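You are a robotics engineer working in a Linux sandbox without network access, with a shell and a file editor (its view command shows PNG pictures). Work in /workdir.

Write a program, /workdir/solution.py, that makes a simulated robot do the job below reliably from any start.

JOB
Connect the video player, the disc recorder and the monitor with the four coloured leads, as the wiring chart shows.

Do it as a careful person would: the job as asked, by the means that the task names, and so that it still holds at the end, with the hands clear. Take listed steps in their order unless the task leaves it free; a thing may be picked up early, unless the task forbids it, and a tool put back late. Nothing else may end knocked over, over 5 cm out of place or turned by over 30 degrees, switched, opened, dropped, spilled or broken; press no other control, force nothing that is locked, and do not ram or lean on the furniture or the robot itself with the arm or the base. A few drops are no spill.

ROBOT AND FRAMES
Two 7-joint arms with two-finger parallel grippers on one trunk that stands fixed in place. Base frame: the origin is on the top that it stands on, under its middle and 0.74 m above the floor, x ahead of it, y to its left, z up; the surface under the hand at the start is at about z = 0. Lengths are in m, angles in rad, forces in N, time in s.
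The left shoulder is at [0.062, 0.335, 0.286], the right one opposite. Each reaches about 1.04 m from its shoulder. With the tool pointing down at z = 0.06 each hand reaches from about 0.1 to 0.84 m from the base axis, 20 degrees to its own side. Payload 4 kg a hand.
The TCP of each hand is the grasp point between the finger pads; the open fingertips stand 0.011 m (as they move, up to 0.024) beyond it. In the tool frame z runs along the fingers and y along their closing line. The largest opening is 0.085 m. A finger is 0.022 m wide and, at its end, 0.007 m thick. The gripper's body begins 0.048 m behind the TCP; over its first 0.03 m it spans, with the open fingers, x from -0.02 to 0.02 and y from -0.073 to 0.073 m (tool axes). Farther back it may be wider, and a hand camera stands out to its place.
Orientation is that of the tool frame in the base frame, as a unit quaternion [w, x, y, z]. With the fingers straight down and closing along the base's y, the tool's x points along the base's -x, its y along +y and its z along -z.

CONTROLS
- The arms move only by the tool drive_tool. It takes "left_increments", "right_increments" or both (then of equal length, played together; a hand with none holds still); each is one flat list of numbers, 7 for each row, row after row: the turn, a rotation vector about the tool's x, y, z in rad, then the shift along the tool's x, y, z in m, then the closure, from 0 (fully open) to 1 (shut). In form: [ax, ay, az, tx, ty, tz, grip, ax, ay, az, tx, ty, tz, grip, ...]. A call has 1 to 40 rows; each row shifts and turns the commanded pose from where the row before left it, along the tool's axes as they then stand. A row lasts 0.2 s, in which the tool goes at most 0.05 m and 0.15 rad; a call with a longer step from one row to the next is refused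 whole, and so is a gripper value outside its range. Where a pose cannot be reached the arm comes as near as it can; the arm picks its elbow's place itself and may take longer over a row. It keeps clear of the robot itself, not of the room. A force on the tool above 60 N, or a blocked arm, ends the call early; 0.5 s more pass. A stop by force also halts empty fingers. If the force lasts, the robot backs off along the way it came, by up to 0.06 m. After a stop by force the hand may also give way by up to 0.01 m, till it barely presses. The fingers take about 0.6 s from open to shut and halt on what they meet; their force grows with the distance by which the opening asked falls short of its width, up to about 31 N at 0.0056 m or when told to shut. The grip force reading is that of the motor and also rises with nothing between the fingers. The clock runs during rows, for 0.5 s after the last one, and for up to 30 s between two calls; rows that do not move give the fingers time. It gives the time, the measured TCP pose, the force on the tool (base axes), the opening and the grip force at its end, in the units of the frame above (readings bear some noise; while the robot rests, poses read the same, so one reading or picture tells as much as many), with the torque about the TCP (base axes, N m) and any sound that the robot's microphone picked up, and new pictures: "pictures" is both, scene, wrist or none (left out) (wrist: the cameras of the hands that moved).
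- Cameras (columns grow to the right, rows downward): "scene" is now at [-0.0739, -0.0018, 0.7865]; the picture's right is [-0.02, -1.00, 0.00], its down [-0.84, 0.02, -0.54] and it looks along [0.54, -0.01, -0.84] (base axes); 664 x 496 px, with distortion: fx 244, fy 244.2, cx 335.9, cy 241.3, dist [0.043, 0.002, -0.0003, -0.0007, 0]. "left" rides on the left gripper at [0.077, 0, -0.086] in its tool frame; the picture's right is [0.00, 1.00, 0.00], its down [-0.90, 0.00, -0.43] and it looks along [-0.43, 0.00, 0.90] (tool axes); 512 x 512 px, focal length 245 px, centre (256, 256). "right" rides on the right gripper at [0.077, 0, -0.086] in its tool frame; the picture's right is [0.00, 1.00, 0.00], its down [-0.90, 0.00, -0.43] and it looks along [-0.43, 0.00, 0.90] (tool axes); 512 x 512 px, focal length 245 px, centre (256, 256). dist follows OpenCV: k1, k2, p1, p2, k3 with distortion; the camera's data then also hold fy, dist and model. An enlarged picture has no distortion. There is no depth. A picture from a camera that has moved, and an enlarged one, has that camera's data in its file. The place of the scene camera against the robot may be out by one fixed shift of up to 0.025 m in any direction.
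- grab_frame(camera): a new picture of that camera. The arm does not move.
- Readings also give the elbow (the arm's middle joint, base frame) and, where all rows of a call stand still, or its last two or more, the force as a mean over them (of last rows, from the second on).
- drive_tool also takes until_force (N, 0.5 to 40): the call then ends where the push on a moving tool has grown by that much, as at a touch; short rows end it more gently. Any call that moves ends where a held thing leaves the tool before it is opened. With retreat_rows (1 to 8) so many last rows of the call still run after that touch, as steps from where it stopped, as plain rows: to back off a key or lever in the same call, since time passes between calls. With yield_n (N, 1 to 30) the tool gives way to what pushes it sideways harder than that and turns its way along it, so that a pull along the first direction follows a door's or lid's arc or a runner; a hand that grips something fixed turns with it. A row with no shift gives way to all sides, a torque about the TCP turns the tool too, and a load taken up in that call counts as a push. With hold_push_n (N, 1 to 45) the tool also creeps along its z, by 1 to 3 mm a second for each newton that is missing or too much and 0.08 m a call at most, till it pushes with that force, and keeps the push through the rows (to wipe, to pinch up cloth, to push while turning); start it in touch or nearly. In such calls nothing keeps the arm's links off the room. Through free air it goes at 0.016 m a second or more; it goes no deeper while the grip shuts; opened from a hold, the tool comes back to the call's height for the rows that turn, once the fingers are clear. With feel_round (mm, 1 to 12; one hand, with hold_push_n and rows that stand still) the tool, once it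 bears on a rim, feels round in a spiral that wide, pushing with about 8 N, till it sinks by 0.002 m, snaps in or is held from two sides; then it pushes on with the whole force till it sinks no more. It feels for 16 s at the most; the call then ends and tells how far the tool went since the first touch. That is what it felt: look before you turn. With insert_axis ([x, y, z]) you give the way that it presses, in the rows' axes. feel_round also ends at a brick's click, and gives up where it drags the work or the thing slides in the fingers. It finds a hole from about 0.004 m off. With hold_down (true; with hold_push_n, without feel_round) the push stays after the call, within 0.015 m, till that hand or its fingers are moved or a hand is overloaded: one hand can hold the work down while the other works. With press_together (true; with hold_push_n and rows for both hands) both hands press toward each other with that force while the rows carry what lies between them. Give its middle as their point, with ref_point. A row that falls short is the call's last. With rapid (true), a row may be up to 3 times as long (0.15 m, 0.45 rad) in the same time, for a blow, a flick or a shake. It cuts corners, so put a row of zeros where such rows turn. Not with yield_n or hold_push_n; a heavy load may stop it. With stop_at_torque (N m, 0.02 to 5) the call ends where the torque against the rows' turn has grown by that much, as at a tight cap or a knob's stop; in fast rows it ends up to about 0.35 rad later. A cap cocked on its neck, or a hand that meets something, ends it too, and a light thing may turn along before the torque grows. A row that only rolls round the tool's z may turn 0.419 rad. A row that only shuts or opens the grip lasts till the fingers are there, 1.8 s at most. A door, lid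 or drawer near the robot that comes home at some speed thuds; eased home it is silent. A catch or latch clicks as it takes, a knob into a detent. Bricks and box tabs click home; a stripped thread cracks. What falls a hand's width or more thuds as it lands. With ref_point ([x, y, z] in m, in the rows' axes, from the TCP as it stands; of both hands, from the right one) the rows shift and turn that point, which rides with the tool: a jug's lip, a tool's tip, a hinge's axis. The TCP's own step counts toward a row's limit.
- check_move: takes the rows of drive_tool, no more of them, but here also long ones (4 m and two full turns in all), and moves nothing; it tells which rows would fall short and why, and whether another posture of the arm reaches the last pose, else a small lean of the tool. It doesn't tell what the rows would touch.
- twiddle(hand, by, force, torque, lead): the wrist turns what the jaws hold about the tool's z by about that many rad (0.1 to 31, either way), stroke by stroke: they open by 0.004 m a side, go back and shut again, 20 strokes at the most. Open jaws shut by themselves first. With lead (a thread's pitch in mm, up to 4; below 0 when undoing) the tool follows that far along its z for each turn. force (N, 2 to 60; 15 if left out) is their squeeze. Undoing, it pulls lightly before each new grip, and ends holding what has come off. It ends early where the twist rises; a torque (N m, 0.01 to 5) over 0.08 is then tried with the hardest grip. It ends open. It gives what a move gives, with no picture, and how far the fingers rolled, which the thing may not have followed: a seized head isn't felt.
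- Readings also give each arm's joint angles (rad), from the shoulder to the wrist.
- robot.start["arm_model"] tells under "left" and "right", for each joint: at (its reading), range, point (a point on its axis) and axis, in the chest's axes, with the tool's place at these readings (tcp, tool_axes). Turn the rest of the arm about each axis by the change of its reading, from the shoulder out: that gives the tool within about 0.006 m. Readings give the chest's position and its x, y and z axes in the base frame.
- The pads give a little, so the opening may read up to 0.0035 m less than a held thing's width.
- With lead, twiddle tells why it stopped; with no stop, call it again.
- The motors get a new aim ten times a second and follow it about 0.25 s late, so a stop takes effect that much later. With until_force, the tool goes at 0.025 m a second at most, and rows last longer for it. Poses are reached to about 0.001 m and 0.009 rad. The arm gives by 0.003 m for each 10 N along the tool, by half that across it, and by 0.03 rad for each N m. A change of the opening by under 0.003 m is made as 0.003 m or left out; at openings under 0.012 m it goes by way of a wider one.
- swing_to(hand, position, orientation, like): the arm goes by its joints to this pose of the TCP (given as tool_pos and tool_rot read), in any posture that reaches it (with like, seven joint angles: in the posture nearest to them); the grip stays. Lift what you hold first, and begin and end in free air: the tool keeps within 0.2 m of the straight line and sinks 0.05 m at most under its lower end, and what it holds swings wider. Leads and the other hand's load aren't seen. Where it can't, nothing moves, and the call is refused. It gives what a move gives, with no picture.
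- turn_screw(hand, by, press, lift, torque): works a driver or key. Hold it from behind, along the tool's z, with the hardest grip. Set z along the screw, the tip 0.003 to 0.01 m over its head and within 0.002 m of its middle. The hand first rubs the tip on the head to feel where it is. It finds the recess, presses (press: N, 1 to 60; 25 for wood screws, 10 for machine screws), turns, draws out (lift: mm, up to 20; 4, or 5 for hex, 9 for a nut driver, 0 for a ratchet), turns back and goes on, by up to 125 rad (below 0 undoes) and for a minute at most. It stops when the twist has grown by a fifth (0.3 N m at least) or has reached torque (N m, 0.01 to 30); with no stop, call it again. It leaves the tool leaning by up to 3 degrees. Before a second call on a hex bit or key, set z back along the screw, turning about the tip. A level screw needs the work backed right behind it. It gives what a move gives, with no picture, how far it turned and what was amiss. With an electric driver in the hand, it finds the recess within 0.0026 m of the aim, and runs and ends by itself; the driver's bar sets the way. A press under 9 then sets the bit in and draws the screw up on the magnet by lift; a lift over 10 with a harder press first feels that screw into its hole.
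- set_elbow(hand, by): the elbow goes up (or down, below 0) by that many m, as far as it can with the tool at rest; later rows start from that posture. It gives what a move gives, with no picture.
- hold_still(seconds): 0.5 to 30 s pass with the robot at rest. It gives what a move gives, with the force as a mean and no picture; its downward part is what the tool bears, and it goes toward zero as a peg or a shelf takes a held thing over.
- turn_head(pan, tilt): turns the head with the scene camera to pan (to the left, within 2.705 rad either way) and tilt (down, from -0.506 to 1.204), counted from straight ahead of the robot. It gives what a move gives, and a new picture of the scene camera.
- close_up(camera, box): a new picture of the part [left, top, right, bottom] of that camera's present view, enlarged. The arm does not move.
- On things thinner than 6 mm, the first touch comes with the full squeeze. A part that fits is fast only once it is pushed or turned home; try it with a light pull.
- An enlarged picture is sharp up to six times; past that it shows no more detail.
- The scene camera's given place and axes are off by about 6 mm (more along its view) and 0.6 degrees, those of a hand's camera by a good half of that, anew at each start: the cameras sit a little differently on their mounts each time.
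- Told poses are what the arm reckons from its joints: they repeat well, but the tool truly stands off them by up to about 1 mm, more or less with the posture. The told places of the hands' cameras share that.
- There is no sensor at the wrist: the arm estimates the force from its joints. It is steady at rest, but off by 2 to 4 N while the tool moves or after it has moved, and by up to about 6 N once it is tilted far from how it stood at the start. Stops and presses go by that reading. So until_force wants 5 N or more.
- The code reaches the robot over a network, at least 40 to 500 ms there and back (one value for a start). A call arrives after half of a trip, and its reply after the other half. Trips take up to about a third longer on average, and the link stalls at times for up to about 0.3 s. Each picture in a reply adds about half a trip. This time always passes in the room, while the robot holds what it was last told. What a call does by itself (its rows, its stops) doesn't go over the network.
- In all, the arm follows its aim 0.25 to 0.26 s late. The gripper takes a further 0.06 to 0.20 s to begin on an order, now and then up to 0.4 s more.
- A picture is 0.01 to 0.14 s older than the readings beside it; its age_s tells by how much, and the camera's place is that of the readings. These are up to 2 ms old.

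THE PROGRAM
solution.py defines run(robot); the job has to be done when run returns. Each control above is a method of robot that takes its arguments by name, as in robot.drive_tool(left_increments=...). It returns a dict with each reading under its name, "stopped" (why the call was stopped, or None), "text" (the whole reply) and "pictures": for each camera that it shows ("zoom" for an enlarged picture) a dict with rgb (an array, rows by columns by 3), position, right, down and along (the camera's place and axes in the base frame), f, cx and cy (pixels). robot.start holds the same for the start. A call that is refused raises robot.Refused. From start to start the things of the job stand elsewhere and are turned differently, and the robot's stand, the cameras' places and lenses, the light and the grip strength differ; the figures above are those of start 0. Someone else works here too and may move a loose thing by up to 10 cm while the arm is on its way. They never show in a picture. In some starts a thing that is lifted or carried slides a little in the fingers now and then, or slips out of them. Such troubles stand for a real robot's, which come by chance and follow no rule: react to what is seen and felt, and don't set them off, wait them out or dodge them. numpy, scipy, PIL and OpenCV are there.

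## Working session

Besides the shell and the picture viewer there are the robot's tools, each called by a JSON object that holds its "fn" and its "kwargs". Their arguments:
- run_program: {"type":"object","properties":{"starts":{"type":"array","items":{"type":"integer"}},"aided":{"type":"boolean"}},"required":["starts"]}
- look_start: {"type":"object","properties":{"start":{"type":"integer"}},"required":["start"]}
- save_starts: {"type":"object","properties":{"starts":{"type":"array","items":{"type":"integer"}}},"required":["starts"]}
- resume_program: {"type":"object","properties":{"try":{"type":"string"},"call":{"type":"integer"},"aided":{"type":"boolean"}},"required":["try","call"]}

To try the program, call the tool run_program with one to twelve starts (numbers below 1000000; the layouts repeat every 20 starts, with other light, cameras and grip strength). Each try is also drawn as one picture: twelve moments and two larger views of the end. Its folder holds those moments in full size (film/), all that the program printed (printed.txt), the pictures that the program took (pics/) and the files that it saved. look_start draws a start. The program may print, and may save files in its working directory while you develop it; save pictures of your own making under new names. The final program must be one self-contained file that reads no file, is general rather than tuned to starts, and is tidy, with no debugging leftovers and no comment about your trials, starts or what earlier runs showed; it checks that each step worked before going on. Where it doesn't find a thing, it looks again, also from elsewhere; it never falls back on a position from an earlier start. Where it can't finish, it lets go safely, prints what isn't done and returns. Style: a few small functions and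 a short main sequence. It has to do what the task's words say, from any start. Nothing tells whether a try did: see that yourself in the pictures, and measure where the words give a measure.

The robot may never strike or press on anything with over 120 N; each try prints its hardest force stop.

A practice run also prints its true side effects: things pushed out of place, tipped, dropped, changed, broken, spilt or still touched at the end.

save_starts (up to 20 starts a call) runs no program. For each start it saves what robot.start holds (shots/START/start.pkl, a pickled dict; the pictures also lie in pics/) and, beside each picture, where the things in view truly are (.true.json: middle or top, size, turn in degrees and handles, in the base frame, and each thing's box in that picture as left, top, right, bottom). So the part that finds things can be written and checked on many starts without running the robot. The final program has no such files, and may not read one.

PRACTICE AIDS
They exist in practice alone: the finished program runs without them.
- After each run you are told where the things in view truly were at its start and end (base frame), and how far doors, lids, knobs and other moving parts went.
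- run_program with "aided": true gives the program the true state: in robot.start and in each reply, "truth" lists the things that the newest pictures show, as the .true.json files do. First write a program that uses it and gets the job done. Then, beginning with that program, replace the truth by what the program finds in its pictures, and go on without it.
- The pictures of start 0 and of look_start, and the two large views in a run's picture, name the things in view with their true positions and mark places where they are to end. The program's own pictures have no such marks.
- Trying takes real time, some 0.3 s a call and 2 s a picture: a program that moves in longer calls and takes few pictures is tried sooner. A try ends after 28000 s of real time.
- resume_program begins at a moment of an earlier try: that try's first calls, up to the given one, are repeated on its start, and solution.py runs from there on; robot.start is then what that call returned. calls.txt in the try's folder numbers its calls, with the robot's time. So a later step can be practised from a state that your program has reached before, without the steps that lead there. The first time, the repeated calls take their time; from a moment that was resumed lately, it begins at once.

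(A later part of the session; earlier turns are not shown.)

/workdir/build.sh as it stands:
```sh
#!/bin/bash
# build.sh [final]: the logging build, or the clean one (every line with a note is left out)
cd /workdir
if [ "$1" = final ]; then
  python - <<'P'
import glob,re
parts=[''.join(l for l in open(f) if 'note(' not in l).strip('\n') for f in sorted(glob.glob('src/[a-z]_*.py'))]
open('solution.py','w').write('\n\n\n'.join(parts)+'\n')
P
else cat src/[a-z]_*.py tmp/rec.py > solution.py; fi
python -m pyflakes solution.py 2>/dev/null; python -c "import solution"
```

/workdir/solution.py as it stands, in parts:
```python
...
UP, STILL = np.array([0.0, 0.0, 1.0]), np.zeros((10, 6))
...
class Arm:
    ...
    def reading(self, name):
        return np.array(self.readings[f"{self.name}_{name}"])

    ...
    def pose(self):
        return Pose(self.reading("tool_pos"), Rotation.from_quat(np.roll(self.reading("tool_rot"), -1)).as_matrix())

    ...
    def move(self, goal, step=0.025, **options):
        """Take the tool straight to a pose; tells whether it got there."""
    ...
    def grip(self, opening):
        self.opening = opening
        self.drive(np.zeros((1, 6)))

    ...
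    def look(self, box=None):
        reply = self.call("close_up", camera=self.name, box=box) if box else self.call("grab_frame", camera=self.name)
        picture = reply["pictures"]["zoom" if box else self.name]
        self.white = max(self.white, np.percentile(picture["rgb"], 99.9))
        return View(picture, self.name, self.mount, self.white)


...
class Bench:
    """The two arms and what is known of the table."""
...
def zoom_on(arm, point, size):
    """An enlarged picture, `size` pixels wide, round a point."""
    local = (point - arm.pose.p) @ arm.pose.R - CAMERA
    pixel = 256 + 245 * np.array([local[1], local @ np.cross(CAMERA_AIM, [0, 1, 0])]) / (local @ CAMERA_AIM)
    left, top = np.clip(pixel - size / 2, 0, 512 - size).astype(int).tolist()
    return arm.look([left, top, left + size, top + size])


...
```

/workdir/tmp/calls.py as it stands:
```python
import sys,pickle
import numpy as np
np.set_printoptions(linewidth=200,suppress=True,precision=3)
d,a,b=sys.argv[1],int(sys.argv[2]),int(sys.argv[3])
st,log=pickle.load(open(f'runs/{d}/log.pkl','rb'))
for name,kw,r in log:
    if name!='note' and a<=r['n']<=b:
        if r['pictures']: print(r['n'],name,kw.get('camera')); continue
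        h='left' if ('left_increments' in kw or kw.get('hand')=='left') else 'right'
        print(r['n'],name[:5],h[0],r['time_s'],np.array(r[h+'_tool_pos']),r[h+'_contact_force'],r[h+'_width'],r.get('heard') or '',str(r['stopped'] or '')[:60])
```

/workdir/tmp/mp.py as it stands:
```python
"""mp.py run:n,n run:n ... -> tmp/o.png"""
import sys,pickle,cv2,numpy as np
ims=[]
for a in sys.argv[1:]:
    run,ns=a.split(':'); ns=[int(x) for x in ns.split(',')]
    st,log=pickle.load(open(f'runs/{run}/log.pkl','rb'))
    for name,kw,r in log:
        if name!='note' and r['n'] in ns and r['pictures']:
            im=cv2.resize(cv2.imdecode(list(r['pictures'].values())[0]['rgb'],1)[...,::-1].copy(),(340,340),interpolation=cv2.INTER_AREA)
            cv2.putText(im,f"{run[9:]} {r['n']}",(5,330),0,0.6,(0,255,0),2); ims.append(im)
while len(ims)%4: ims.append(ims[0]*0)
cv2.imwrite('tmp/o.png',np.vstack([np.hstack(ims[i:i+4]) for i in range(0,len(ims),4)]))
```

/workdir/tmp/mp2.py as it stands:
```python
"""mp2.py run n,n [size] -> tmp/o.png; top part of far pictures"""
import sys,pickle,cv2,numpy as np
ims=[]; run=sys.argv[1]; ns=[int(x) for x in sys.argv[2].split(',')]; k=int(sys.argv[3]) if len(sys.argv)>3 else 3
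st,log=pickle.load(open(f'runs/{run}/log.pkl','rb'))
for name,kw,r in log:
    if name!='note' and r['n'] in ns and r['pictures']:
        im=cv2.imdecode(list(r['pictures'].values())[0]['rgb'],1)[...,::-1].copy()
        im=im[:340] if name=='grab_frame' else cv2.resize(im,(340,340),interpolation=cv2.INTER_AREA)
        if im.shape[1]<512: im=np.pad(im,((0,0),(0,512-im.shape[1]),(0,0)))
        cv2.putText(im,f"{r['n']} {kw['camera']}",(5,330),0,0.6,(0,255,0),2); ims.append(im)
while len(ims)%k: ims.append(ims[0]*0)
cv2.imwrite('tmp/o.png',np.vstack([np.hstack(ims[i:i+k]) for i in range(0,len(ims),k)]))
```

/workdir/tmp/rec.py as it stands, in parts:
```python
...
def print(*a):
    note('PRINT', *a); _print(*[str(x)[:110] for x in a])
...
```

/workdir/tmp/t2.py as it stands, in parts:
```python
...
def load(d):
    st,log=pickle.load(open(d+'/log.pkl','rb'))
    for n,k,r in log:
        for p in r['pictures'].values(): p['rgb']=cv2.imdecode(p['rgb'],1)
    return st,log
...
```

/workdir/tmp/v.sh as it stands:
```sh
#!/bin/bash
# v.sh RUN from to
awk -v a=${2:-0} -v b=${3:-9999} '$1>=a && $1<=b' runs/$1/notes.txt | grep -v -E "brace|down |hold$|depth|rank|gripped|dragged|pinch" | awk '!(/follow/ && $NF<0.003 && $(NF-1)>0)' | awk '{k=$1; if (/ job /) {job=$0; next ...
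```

View /workdir/tmp/o.png

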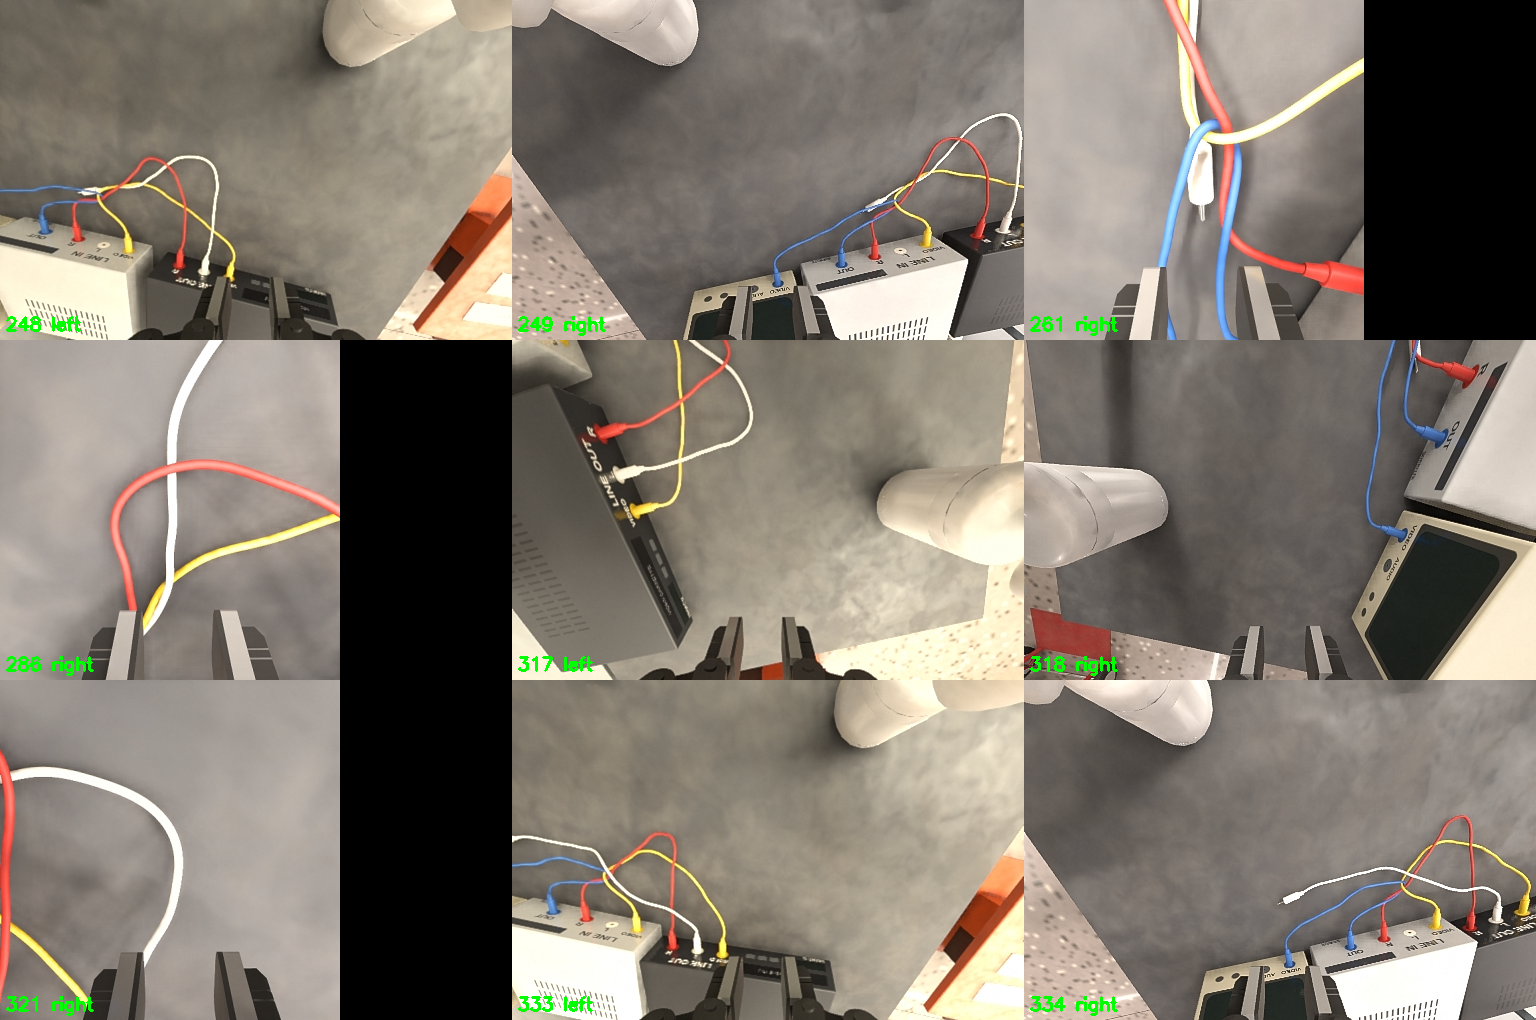

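```bash
cd /workdir && bash tmp/v.sh 038_start201 0 999 170 | grep -v "standoff\|push snap\| hover .* 0.0[0-9]*$" | cut -c1-170; grep -c . runs/038_start201/notes.txt; grep -l "thud\|heard pop" runs/0{27,28,29,30,31,33,38}*/notes.txt | xargs grep -H "thud\|heard pop" | cut -c1-140
```

```text
  20 t= 40.1 survey 6 21 0.134 {monitor:[0.440 -0.349 -0.0143] player:[0.441 0.275 -0.0301] recorder:[0.461 -0.0714 -0.0375]} [[0.0006 0.0018 0.0012 -0.0005 0.0022 -0.003
  22 t= 40.1 follow player 2 0.0035
  22 t= 40.1 follow monitor 0 0.0000
  22 t= 40.1 job red player left -0.273 0.450 0.250 [0.300 0.331] 92 0.600
  47 t= 98.3 follow player 2 0.0060
  47 t= 98.3 follow monitor 0 0.0000
  56 t=121.3 measured 3 4 0.460 {player:[0.441 0.275 -0.0215]} []
  56 t=121.3 drag white right -1.113 plug [0.407 -0.203] -85 at [0.408 -0.203] -45 0.350 [-0.0300 0.0300] 0.0000
  62 t=134.7 raked 
  72 t=148.4 follow monitor 0 0.0000
  72 t=148.4 job red recorder right -2.530 0.200 0.0000 [0.303 -0.119] -51 0.600
  97 t=194.4 follow monitor 0 0.0000
  97 t=194.4 job white player left -2.257 0.200 0.250 [0.378 0.225] 74 0.600
 123 t=240.6 follow player 1 0.0051
 123 t=240.6 follow monitor 0 0.0000
 132 t=263.4 measured 3 3 0.405 {player:[0.441 0.276 -0.0214]} []
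 132 t=263.4 drag yellow left 1.729 plug [0.372 0.325] 103 at [0.376 0.313] -60 0.150 [-0.0600 -0.0300] -0.700
 151 t=308.2 follow player 0 0.0000
 151 t=308.2 follow monitor 0 0.0000
 151 t=308.2 drag yellow right -0.839 plug [0.426 -0.111] -96 at [0.393 0.0558] -30 0.150 [-0.0600 0.120] 0.0000
 167 t=344.8 follow player 0 0.0000
 167 t=344.8 follow monitor 0 0.0000
 167 t=344.8 job blue monitor left 0.318 0.450 0.0000 [0.204 -0.231] -91 0.900
 195 t=397.4 follow player 0 0.0000
 195 t=397.4 job yellow player left 0.595 0.330 0.250 [0.304 0.346] 97 0.700
 220 t=445.0 drag yellow left -1.289 plug [0.444 0.0205] -39 at [0.443 0.0205] 0.0000 0.350 [-0.0300 0.0300] 0.0000
 227 t=460.5 raked 
 237 t=474.5 job white recorder right -2.625 0.200 0.0000 [0.366 -0.136] -62 0.600
 262 t=519.4 job blue recorder right -0.673 0.200 0.250 [0.211 0.0625] 103 0.800
 290 t=576.8 drag yellow left -0.869 plug [0.444 0.0355] -51 at [0.393 0.0792] -30 0.150 [-0.0900 0.0000] 0.0000
 304 t=602.9 job yellow recorder left -3.239 0.200 0.0000 [0.410 0.0385] -10 0.100
 321 t=636.3 push None [0.0071 0.0001 0.0087] [-10 -0.880 1.800]
 329 t=644.3 PRINT Setback: the left hand does not hold what it should
 337 t=656.0 follow recorder 0 0.0000
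 341 t=663.0 follow recorder 2 0.0033
 341 t=663.0 job yellow recorder left -2.865 0.330 0.0000 [0.435 0.0355] -10 0.200
 344 t=669.6 PRINT Setback: there is no room for the fingers at the yellow plug
 352 t=681.2 follow recorder 0 0.0000
 356 t=688.1 follow recorder 2 0.0032
 356 t=688.1 drag yellow right -1.102 plug [0.438 0.0340] -16 at [0.373 0.0511] -30 0.150 [-0.0600 0.0600] 0.0000
 372 t=720.3 follow recorder 2 0.0034
 372 t=720.3 drag yellow right -0.954 plug [0.430 0.0415] -22 at [0.360 0.0762] -60 0.150 [-0.0600 0.0300] 0.0000
 385 t=751.2    [swing_to] None | heard thud
 388 t=754.1 follow recorder 2 0.0032
 388 t=754.1 job yellow recorder left -3.107 0.200 0.0000 [0.358 -0.0530] -28 0.200
 390 t=759.9 hover [0.358 -0.0535] -30 -0.0095
 390 t=759.9 PRINT Setback: there is no room for the fingers at the yellow plug
 398 t=771.7 follow recorder 0 0.0000
 402 t=778.6 follow recorder 2 0.0034
 402 t=778.6 drag yellow right -1.062 plug [0.358 -0.0530] -28 at [0.374 0.205] 30 0.350 [-0.0300 0.0900] 0.0000
 410 t=796.4    [drive_tool] stopped in row 10 (right hand): the force on the tool changed by as much as was asked; the commanded pose now lies on the row's line, as far 
 414 t=801.2 PRINT Setback: the yellow lead cannot be carried that way
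 422 t=814.4 follow recorder 0 0.0000
 426 t=821.0 follow recorder 2 0.0038
 426 t=821.0 stuck yellow recorder [0.358 -0.0515 0.0060] -33
 428 t=821.0 follow recorder 2 0.0036
 436 t=834.5 follow recorder 0 0.0000
 436 t=834.5 stuck yellow recorder [0.360 -0.0515 0.0060] -33
 436 t=834.5 PRINT Not done: the yellow plug is not in the recorder.
 436 t=834.5 END real 1528 s, cpu 121 s
216
runs/027_start20/notes.txt: 239 t=446.4    [drive_tool] None | heard pop
runs/027_start20/notes.txt: 421 t=766.8    [drive_tool] None | heard pop
runs/027_start29/notes.txt: 237 t=522.8    [swing_to] None | heard pop, thud
runs/027_start29/notes.txt: 332 t=765.9    [drive_tool] None | heard pop
runs/027_start30/notes.txt: 521 t=1198.8    [drive_tool] None | heard pop
runs/027_start30/notes.txt: 681 t=1551.2    [drive_tool] None | heard pop
runs/027_start30/notes.txt: 779 t=1747.4    [drive_tool] None | heard pop
runs/038_start201/notes.txt: 385 t=751.2    [swing_to] None | heard thud
runs/038_start226/notes.txt: 331 t=739.8    [swing_to] None | heard thud
runs/038_start227/notes.txt: 156 t=302.8    [drive_tool] None | heard thud
```

```bash
cd /workdir && python tmp/calls.py 038_start201 374 388; python tmp/calls.py 038_start227 143 160; bash tmp/v.sh 038_start227 140 165; python - <<'E'
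import pickle
st,log=pickle.load(open('runs/038_start201/log.pkl','rb'))
print([(r['n'],kw['camera'][0],name[0]) for name,kw,r in log if name!='note' and r['pictures'] and 280<r['n']<430])
E
```

```text
374 swing r 731.7 [0.358 0.079 0.105] [-0.5, 1.2, 0.8] 0.0224  
375 close_up right
376 drive r 733.3 [0.352 0.072 0.045] [0.6, -1.0, 1.3] 0.0143  
377 drive r 734.5 [0.351 0.072 0.026] [0.1, -0.3, 0.2] 0.0143  
378 drive r 735.6 [0.351 0.073 0.025] [0.4, -0.8, 0.5] 0.0025  
379 close_up right
380 drive r 738.6 [0.351 0.072 0.076] [-0.9, -0.3, 0.9] 0.0025  
381 drive r 741.8 [0.299 0.109 0.078] [-0.6, -1.3, -0.4] 0.0025  
382 drive r 743.4 [0.298 0.109 0.031] [-0.3, -2.2, 7.5] 0.0025  
383 drive r 745.4 [0.298 0.109 0.033] [-1.1, -0.2, 2.3] 0.0224  
384 drive r 746.8 [0.293 0.115 0.108] [1.0, -0.2, 0.2] 0.0224  
385 swing r 751.2 [ 0.255 -0.27   0.343] [-1.4, 0.0, -1.2] 0.0224 thud 
386 swing l 754.1 [0.255 0.269 0.342] [1.0, -1.2, 0.1] 0.0221  
387 grab_frame left
388 grab_frame right
143 grab_frame right
144 swing l 282.9 [0.346 0.358 0.106] [-1.0, -3.6, -1.2] 0.022  
145 close_up left
146 drive l 284.6 [0.349 0.357 0.047] [-0.1, 0.2, -1.6] 0.022  
147 drive l 285.8 [0.348 0.356 0.026] [-0.7, -0.4, 0.7] 0.022  
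148 drive l 286.9 [0.348 0.356 0.027] [-0.8, -0.2, 0.7] 0.0124  
149 close_up left
150 drive l 288.7 [0.348 0.355 0.107] [-0.5, -0.2, -1.4] 0.0124  
151 swing l 291.6 [0.378 0.163 0.112] [-0.7, -0.1, -1.6] 0.0124  
152 close_up left
153 swing r 296.5 [ 0.491 -0.025  0.309] [1.4, -2.0, -1.2] 0.022  
154 swing r 298.8 [0.58  0.165 0.175] [0.8, -1.4, -0.1] 0.022  
155 drive r 300.2 [0.582 0.165 0.132] [0.7, -1.6, 1.0] 0.0  
156 drive r 302.8 [0.582 0.165 0.124] [-8.0, -10.9, 25.4] 0.0 thud 
157 drive l 304.4 [0.409 0.163 0.062] [-0.9, -1.2, -0.7] 0.0116  
158 close_up left
159 drive l 305.3 [0.411 0.162 0.062] [-0.4, -1.6, -0.7] 0.0116  
160 drive l 309.9 [0.433 0.165 0.063] [-1.3, -1.3, -3.3] 0.0116 snap stopped in row 10 (left hand): it sank and bears again, or i
 143 t=276.1 job white player left -1.795 0.200 0.250 [0.344 0.364] 115 0.700
 145 t=282.9 hover [0.345 0.363] 115 0.0095
 156 t=302.8    [drive_tool] None | heard thud
 158 t=304.4 standoff 0.581 [-0.0008 -0.0009 0.0000]
 160 t=309.9 push snap [0.0191 0.0007 0.0005] [-15 -1.530 0.0500]
[(281, 'r', 'c'), (289, 'l', 'g'), (290, 'r', 'g'), (292, 'l', 'c'), (296, 'l', 'c'), (303, 'l', 'g'), (304, 'r', 'g'), (306, 'l', 'c'), (310, 'l', 'c'), (313, 'l', 'c'), (319, 'l', 'c'), (322, 'l', 'c'), (326, 'l', 'c'), (332, 'l', 'g'), (333, 'r', 'g'), (336, 'l', 'g'), (337, 'r', 'g'), (340, 'l', 'g'), (341, 'r', 'g'), (344, 'l', 'c'), (347, 'l', 'g'), (348, 'r', 'g'), (351, 'l', 'g'), (352, 'r', 'g'), (355, 'l', 'g'), (356, 'r', 'g'), (359, 'r', 'c'), (363, 'r', 'c'), (371, 'l', 'g'), (372, 'r', 'g'), (375, 'r', 'c'), (379, 'r', 'c'), (387, 'l', 'g'), (388, 'r', 'g'), (390, 'l', 'c'), (393, 'l', 'g'), (394, 'r', 'g'), (397, 'l', 'g'), (398, 'r', 'g'), (401, 'l', 'g'), (402, 'r', 'g'), (405, 'r', 'c'), (409, 'r', 'c'), (417, 'l',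 'g'), (418, 'r', 'g'), (421, 'l', 'g'), (422, 'r', 'g'), (425, 'l', 'g'), (426, 'r', 'g'), (427, 'l', 'g'), (428, 'r', 'g')]
```

```bash
cd /workdir && python tmp/mp2.py 038_start201 313,319,322,326,371,375,379,387,388,390,405,409 4
```

```text
(no output)
```

View /workdir/tmp/o.png

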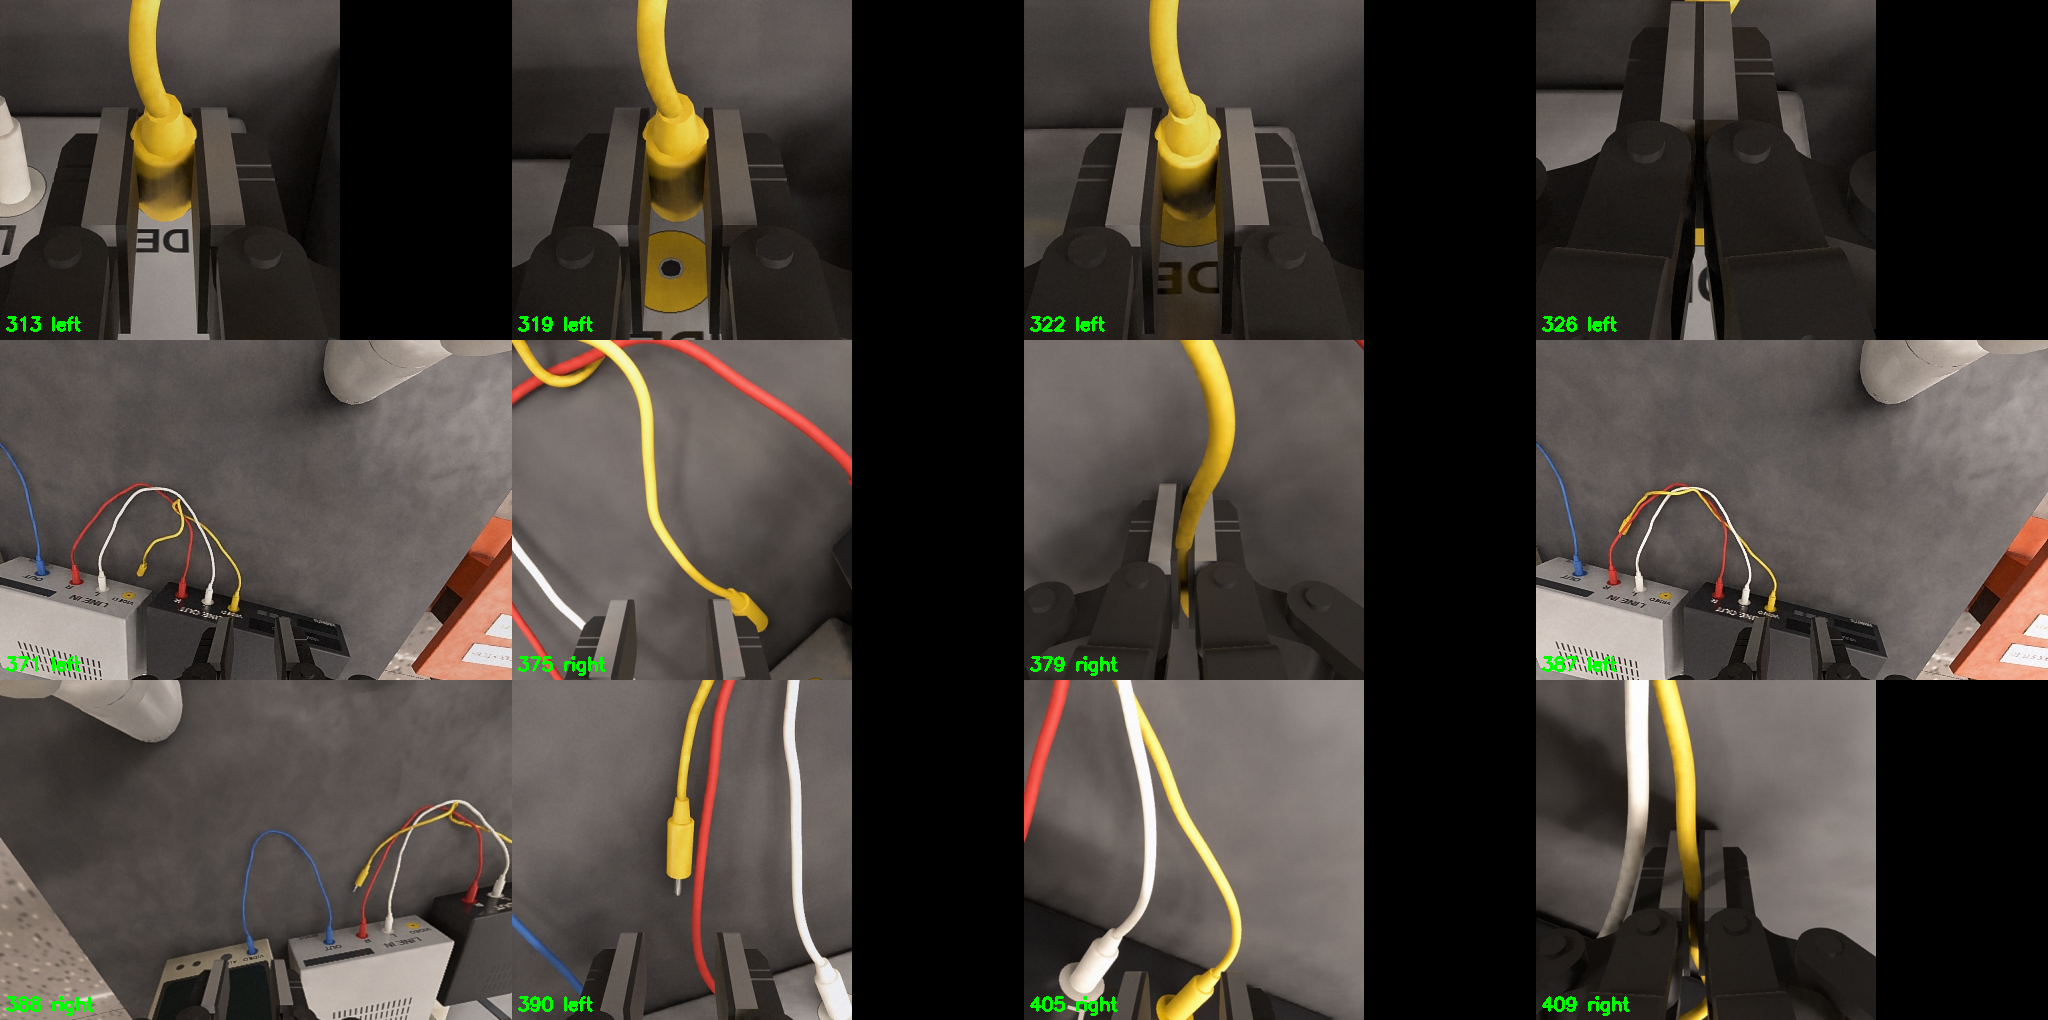

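```bash
cd /workdir && python - <<'E'
import glob,re,numpy as np
ok=[]
for f in sorted(glob.glob('runs/02[89]_*/notes.txt')+glob.glob('runs/03[0138]_*/notes.txt')):
    L=open(f).read().split('\n')
    for i,l in enumerate(L):
        if ' push snap [' in l:
            ok.append([float(x) for x in re.findall(r'\[([^\]]*)\]',l)[0].split()])
        if ' push None [' in l:
            nxt=[x[13:60] for x in L[i+1:i+6] if 'push' in x or 'depth' in x or 'PRINT' in x]
            print(f[5:-10],l[:4],l[13:62],nxt)
ok=np.array(ok); print(len(ok),np.percentile(ok,[0,1,50,99,100],axis=0).round(4))
E
grep -h "standoff" runs/038_*/notes.txt | awk '$(NF-3)<0.3' ; grep -n "standoff -\|standoff 0.0" runs/038_*/notes.txt
```

```text
028_start31  168 push None [0.0122 -0.0078 -0.0014] [-10 8.040 1.4 ['depth 0.0036', 'push None None None', 'push None None None']
028_start40  246 push None [0.0119 -0.0001 0.0002] [-12 -0.700 1.3 ['depth -0.0001', 'push None None None', 'push snap None None']
028_start49  195 push None [0.0185 -0.0005 0.0071] [-11 2.620 2.84 ['depth 0.0083', 'push None None None', 'push None None None', 'PRINT Setback: the blue plug did not click into']
028_start53  301 push None [0.0092 0.0002 0.0008] [-8.930 3.690 3. ['depth -0.0067', 'push None None None', 'push None None None', 'PRINT Setback: the blue plug did not click into']
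028_start53  458  push None [0.0063 -0.0002 0.0071] [-9.720 1.940  [' depth -0.0037', ' PRINT Setback: the left hand does not hold wha']
029_start41  271 push None [0.0053 -0.0005 0.0019] [-12 0.930 3.84 ['depth -0.0019', 'push snap None [-1.070 0.880 -0.760]']
030_start126  186 push None [0.0032 0.0042 0.0002] [-8.570 0.300 -2 ['depth -0.0114', "PRINT Setback: the monitor's blue socket is not"]
030_start137  234 push None [0.0093 0.0005 -0.0002] [-14 0.210 2.10 ['depth 0.0006', 'push None None [-1.060 0.270 0.270]', 'push None None [-4.910 -1.800 2.360]', 'PRINT Setback: the right arm has no clear way']
031_start173  199 push None [0.0101 -0.0007 0.0014] [-14 1.200 1.43 ['depth 0.0019', 'push snap None [-1.110 0.0900 0.710]']
033_start199  249 push None [0.0118 0.0036 0.0002] [-9.950 1.590 -0 ['depth -0.0021', 'push None None [1.200 1.660 -2.100]', 'push snap None [-4.740 3.590 -2.160]']
033_start199  282 push None [0.0092 0.0031 0.0020] [-9.480 -0.850 1 ['depth -0.0086', 'push None [0.0103 0.0026 0.0053] [-7.740 -0.610', 'depth -0.0076']
033_start199  287 push None [0.0103 0.0026 0.0053] [-7.740 -0.610 1 ['depth -0.0076', 'push snap None [1.010 -0.570 0.540]']
033_start199  317 push None [0.0114 0.0021 0.0010] [-11 -1.180 1.63 ['depth -0.0102', 'push None [0.0002 -0.0013 0.0006] [-7.260 -0.89', 'depth -0.0211']
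033_start199  322 push None [0.0002 -0.0013 0.0006] [-7.260 -0.890  ['depth -0.0211', 'push snap [0.0142 0.0018 -0.0031] [-9.220 -1.74', 'depth -0.0070']
038_start201  321 push None [0.0071 0.0001 0.0087] [-10 -0.880 1.80 ['depth 0.0001', 'PRINT Setback: the left hand does not hold what']
487 [[ 0.0107 -0.0069 -0.0051]
 [ 0.0108 -0.0035 -0.0031]
 [ 0.0151  0.0002  0.0003]
 [ 0.0213  0.0029  0.0021]
 [ 0.0223  0.0033  0.0025]]
 163 t=311.7 standoff 0.294 [0.0008 0.0002 0.0000]
 216 t=411.2 standoff 0.248 [0.0007 0.0010 0.0000]
 203 t=390.7 standoff 0.295 [0.0010 0.0005 -0.0000]
 148 t=323.5 standoff 0.261 [0.0018 -0.0013 -0.0000]
 264 t=554.3 standoff -0.257 [0.0025 0.0020 0.0000]
 189 t=435.8 standoff 0.291 [0.0004 -0.0008 0.0000]
 349 t=777.4 standoff -0.395 [-0.0004 -0.0033 0.0000]
runs/038_start219/notes.txt:132: 264 t=554.3 standoff -0.257 [0.0025 0.0020 0.0000]
runs/038_start226/notes.txt:172: 349 t=777.4 standoff -0.395 [-0.0004 -0.0033 0.0000]
```

```bash
cd /workdir && bash tmp/v.sh 038_start219 205 300 | cut -c1-130; python - <<'E'
import pickle
st,log=pickle.load(open('runs/038_start219/log.pkl','rb'))
print([(r['n'],kw['camera'][0],name[0]) for name,kw,r in log if name!='note' and r['pictures'] and 240<r['n']<320])
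E
```

```text
 210 t=447.3 follow monitor 0 0.0000
 210 t=447.3 job blue monitor right -0.719 0.450 -0.250 [0.312 -0.171] -74 0.600
 212 t=455.6 hover [0.313 -0.173] -76 0.0500
 224 t=477.0 standoff 0.406 [0.0006 0.0002 0.0000]
 226 t=483.4 push snap [0.0198 -0.0022 -0.0007] [-11 3.660 3.090]
 235 t=496.7 drag white left -1.498 plug [0.348 -0.0193] -51 at [0.325 0.0043] -45 0.150 [-0.0600 -0.0300] 0.0000
 249 t=524.4 job white recorder left -2.696 0.200 0.0000 [0.284 -0.0538] -56 0.500
 251 t=531.1 hover [0.285 -0.0522] -59 0.0500
 264 t=554.3 standoff -0.257 [0.0025 0.0020 0.0000]
 271 t=565.5 PRINT Setback: the recorder's white socket is not before the plug
 279 t=578.8 follow recorder 0 0.0000
 283 t=586.6 job white recorder left -2.451 0.200 0.0000 [0.282 -0.0553] -62 0.600
 285 t=593.5 hover [0.283 -0.0543] -63 0.0500
 298 t=617.0 standoff 0.562 [0.0003 0.0010 0.0000]
 300 t=623.4 push snap [0.0165 -0.0004 -0.0005] [-15 -1.290 2.280]
[(241, 'l', 'c'), (248, 'l', 'g'), (249, 'r', 'g'), (251, 'l', 'c'), (255, 'l', 'c'), (258, 'l', 'c'), (264, 'l', 'c'), (274, 'l', 'g'), (275, 'r', 'g'), (278, 'l', 'g'), (279, 'r', 'g'), (282, 'l', 'g'), (283, 'r', 'g'), (285, 'l', 'c'), (289, 'l', 'c'), (292, 'l', 'c'), (298, 'l', 'c'), (301, 'l', 'c'), (307, 'l', 'g'), (308, 'r', 'g'), (311, 'l', 'g'), (312, 'r', 'g'), (315, 'l', 'g'), (316, 'r', 'g')]
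```

```bash
cd /workdir && python tmp/mp.py 038_start219:250,251,254,255,257,258,263,264
```

```text
(no output)
```

View /workdir/tmp/o.png

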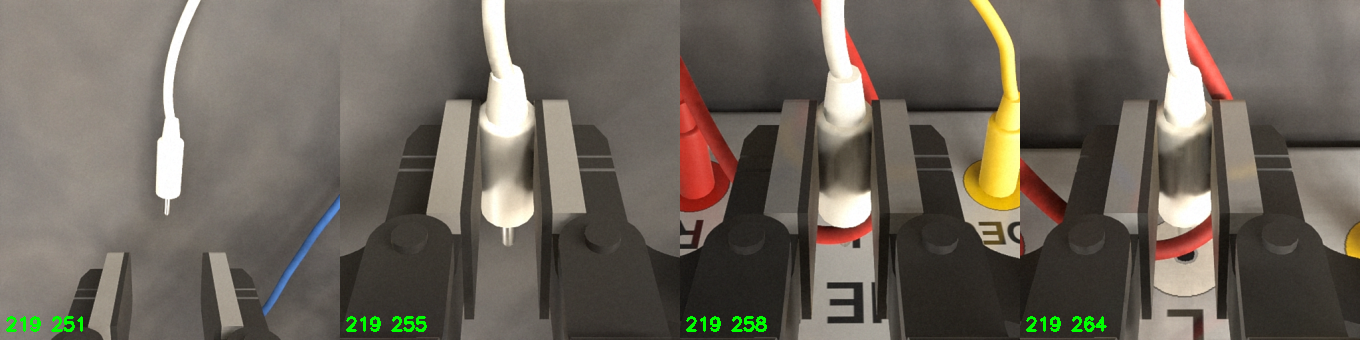

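```bash
cd /workdir && cat tmp/x_drag.py | head -20; cat > tmp/x_release.py <<'E'


# ---- experiment: what happens when a dragged lead is let go ----
def _run(robot):
    bench = Bench(robot)
    arm = bench.arms[1]
    arm.grip(WIDE)
    arm.look()
    for k in range(3):
        arm.move(arm.pose + ((0.03 * UP - 0.05 * arm.pose.R[:, 2]) if k == 0 else 0.05 * UP))
        zoom_on(arm, arm.pose.p, 260)
    print(arm.pose.p, arm.reading("contact_force"))
WIDE = 0.022
E
bash build.sh; cat tmp/x_release.py >> solution.py; sed -n '380,384p' runs/038_start201/calls.txt | cut -c1-100
```

```text
# ---- experiment: only drag the white lead's left plug ----
def _run(robot):
    bench = Bench(robot)
    for arm in bench.arms: arm.grip(OPENING)
    if FILLED:
        bench.devices = {n: Device(n, p) for n, p in dict(monitor=[0.469, -0.345, -0.0368], player=[0.445, 0.261, 0.0348], recorder=[0.467, -0.0797, 0.0524]).items()}
        bench.arms[0].mount[:] = [-0.0022, 0.0007, -0.0038, 0.0035, 0.0058, 0]; bench.arms[1].mount[:] = [0.0001, 0.0005, -0.0020, 0.0001, -0.0009, 0.0018]
    else: assert find_devices(bench)
    for d in bench.devices.values(): d.filled = {c for c in CHART if f'{c[0]}-{d.name[0]}' in FILLED}
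    for k in range(3):
        table = look_over(bench, LOOKOUTS[:2] if k else LOOKOUTS[:1])
        ends = lead_ends(bench, table, 'white')
        print('white', [e and (e.p[:2].round(3).tolist(), round(np.degrees(e.heading))) for e in ends])
        if ends[0] and plan_job(bench, ends[0], 'white', bench.devices['player']): print('job possible'); break
        drag = ends[0] and plan_drag(bench, table, 'white', ends[0], bench.devices['player'])
        if not drag: print('no drag'); break
        try: pull_clear(bench, drag)
        except Setback as s: print(s)
380 738.6 s drive_tool
381 741.8 s drive_tool
382 743.4 s drive_tool
383 745.4 s drive_tool
384 746.8 s drive_tool
```

{"fn": "resume_program", "kwargs": {"try": "038_start201", "call": 382}}

```text
start 201: the program ran to its end; ended at 750 s after 8 calls; force stops 0; side effects: av yellow lead is still touched; picture: runs/039_start201/film.png
truly, at the start (base frame, m): yellow lead middle [0.413, 0.111, 0.003]; yellow plug middle [0.369, 0.327, 0.006], turned 17.0 degrees; yellow plug middle [0.424, -0.111, 0.006], turned -177.0 degrees; white lead middle [0.385, 0.016, 0.003]; white plug middle [0.371, 0.237, 0.006], turned 1.0 degrees; white plug middle [0.408, -0.205, 0.006], turned -175.0 degrees; red lead middle [0.3, 0.111, 0.003]; red plug middle [0.298, 0.334, 0.006], turned 1.0 degrees; red plug middle [0.298, -0.112, 0.006], turned 179.0 degrees; blue lead middle [0.199, -0.011, 0.003]; blue plug middle [0.189, 0.212, 0.006], turned 3.0 degrees; blue plug middle [0.204, -0.234, 0.006], turned -179.0 degrees; video player middle [0.552, 0.272, 0.05], turned -92.0 degrees; video monitor middle [0.55, -0.351, 0.117], turned -91.0 degrees; disc recorder middle [0.571, -0.076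, 0.055], turned -92.0 degrees
truly, at the end (base frame, m): yellow lead middle [0.316, 0.141, 0.131]; yellow plug middle [0.428, 0.236, 0.042], turned -91.0 degrees; yellow plug middle [0.288, 0.055, 0.13], turned -89.0 degrees; white lead middle [0.332, 0.084, 0.063]; white plug middle [0.427, 0.186, 0.042], turned 87.0 degrees; white plug middle [0.452, -0.015, 0.042], turned 130.0 degrees; red lead middle [0.338, 0.058, 0.06]; red plug middle [0.425, 0.136, 0.042], turned 87.0 degrees; red plug middle [0.45, -0.065, 0.042], turned -95.0 degrees; blue lead middle [0.322, -0.199, 0.021]; blue plug middle [0.447, -0.13, 0.042], turned 84.0 degrees; blue plug middle [0.429, -0.279, 0.042], turned -94.0 degrees; video player middle [0.552, 0.272, 0.05], turned -92.0 degrees; disc recorder middle [0.571, -0.075, 0.055], turned -92.0 degrees
[0.2932 0.1168 0.2081] [ 0.  -0.5 -0.6]
```

```bash
cd /workdir; python tmp/mp.py 039_start201:2,4,6,8; sed -i 's/^WIDE = .*/WIDE = 0.045/' tmp/x_release.py; bash build.sh; cat tmp/x_release.py >> solution.py
```

```text
(no output)
```

View /workdir/tmp/o.png

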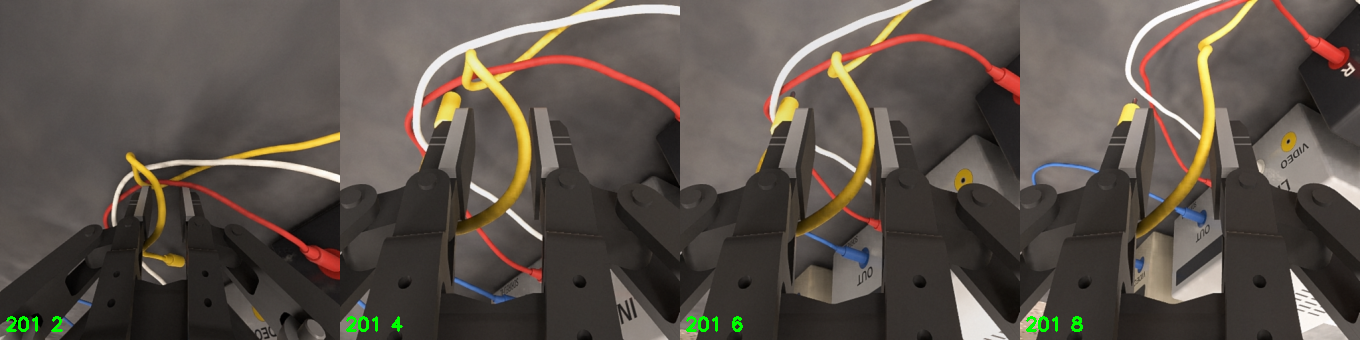

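{"fn": "resume_program", "kwargs": {"try": "038_start201", "call": 382}}

```text
start 201: the program ran to its end; ended at 751 s after 8 calls; force stops 0; side effects: none; picture: runs/040_start201/film.png
truly, at the start (base frame, m): yellow lead middle [0.413, 0.111, 0.003]; yellow plug middle [0.369, 0.327, 0.006], turned 17.0 degrees; yellow plug middle [0.424, -0.111, 0.006], turned -177.0 degrees; white lead middle [0.385, 0.016, 0.003]; white plug middle [0.371, 0.237, 0.006], turned 1.0 degrees; white plug middle [0.408, -0.205, 0.006], turned -175.0 degrees; red lead middle [0.3, 0.111, 0.003]; red plug middle [0.298, 0.334, 0.006], turned 1.0 degrees; red plug middle [0.298, -0.112, 0.006], turned 179.0 degrees; blue lead middle [0.199, -0.011, 0.003]; blue plug middle [0.189, 0.212, 0.006], turned 3.0 degrees; blue plug middle [0.204, -0.234, 0.006], turned -179.0 degrees; video player middle [0.552, 0.272, 0.05], turned -92.0 degrees; video monitor middle [0.55, -0.351, 0.117], turned -91.0 degrees; disc recorder middle [0.571, -0.076, 0.055], turned -92.0 degrees
truly, at the end (base frame, m): yellow lead middle [0.313, 0.134, 0.028]; yellow plug middle [0.428, 0.236, 0.042], turned -91.0 degrees; yellow plug middle [0.359, 0.023, 0.01], turned -82.0 degrees; white lead middle [0.329, 0.085, 0.021]; white plug middle [0.427, 0.186, 0.042], turned 87.0 degrees; white plug middle [0.452, -0.015, 0.042], turned 131.0 degrees; red lead middle [0.33, 0.048, 0.02]; red plug middle [0.425, 0.136, 0.042], turned 86.0 degrees; red plug middle [0.45, -0.065, 0.042], turned -95.0 degrees; blue lead middle [0.322, -0.199, 0.021]; blue plug middle [0.447, -0.13, 0.042], turned 84.0 degrees; blue plug middle [0.429, -0.279, 0.042], turned -94.0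 degrees; video player middle [0.552, 0.272, 0.05], turned -92.0 degrees; disc recorder middle [0.571, -0.075, 0.055], turned -92.0 degrees
[0.2936 0.1168 0.208 ] [-0.6 -0.3 -1.4]
```

```bash
cd /workdir && python - <<'E'
import glob,re,pickle,cv2,numpy as np
ims=[]
for f in sorted(glob.glob('runs/03[0138]_*/notes.txt')):
    L=open(f).read().split('\n'); want={}
    for i,l in enumerate(L):
        if 'no room for the fingers' in l:
            want[int(l.split()[0])]=(L[i-1].split()[-1],l.split()[-2])
    if not want: continue
    st,log=pickle.load(open(f.replace('notes.txt','log.pkl'),'rb'))
    for name,kw,r in log:
        if name!='note' and r['n'] in want and r['pictures']:
            im=cv2.imdecode(list(r['pictures'].values())[0]['rgb'],1)[...,::-1].copy(); h=im.shape[0]
            im=cv2.resize(im[h//8:h*13//16,h*5//32:h*27//32],(190,190),interpolation=cv2.INTER_AREA)
            cv2.putText(im,f"{f[14:-10]}:{r['n']} {want[r['n']][1][0]} {float(want[r['n']][0])*1000:.0f}",(3,184),0,0.5,(0,255,0),2); ims.append(im)
print(len(ims))
while len(ims)%8: ims.append(ims[0]*0)
cv2.imwrite('tmp/o.png',np.vstack([np.hstack(ims[i:i+8]) for i in range(0,len(ims),8)]))
E
```

```text
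30
```

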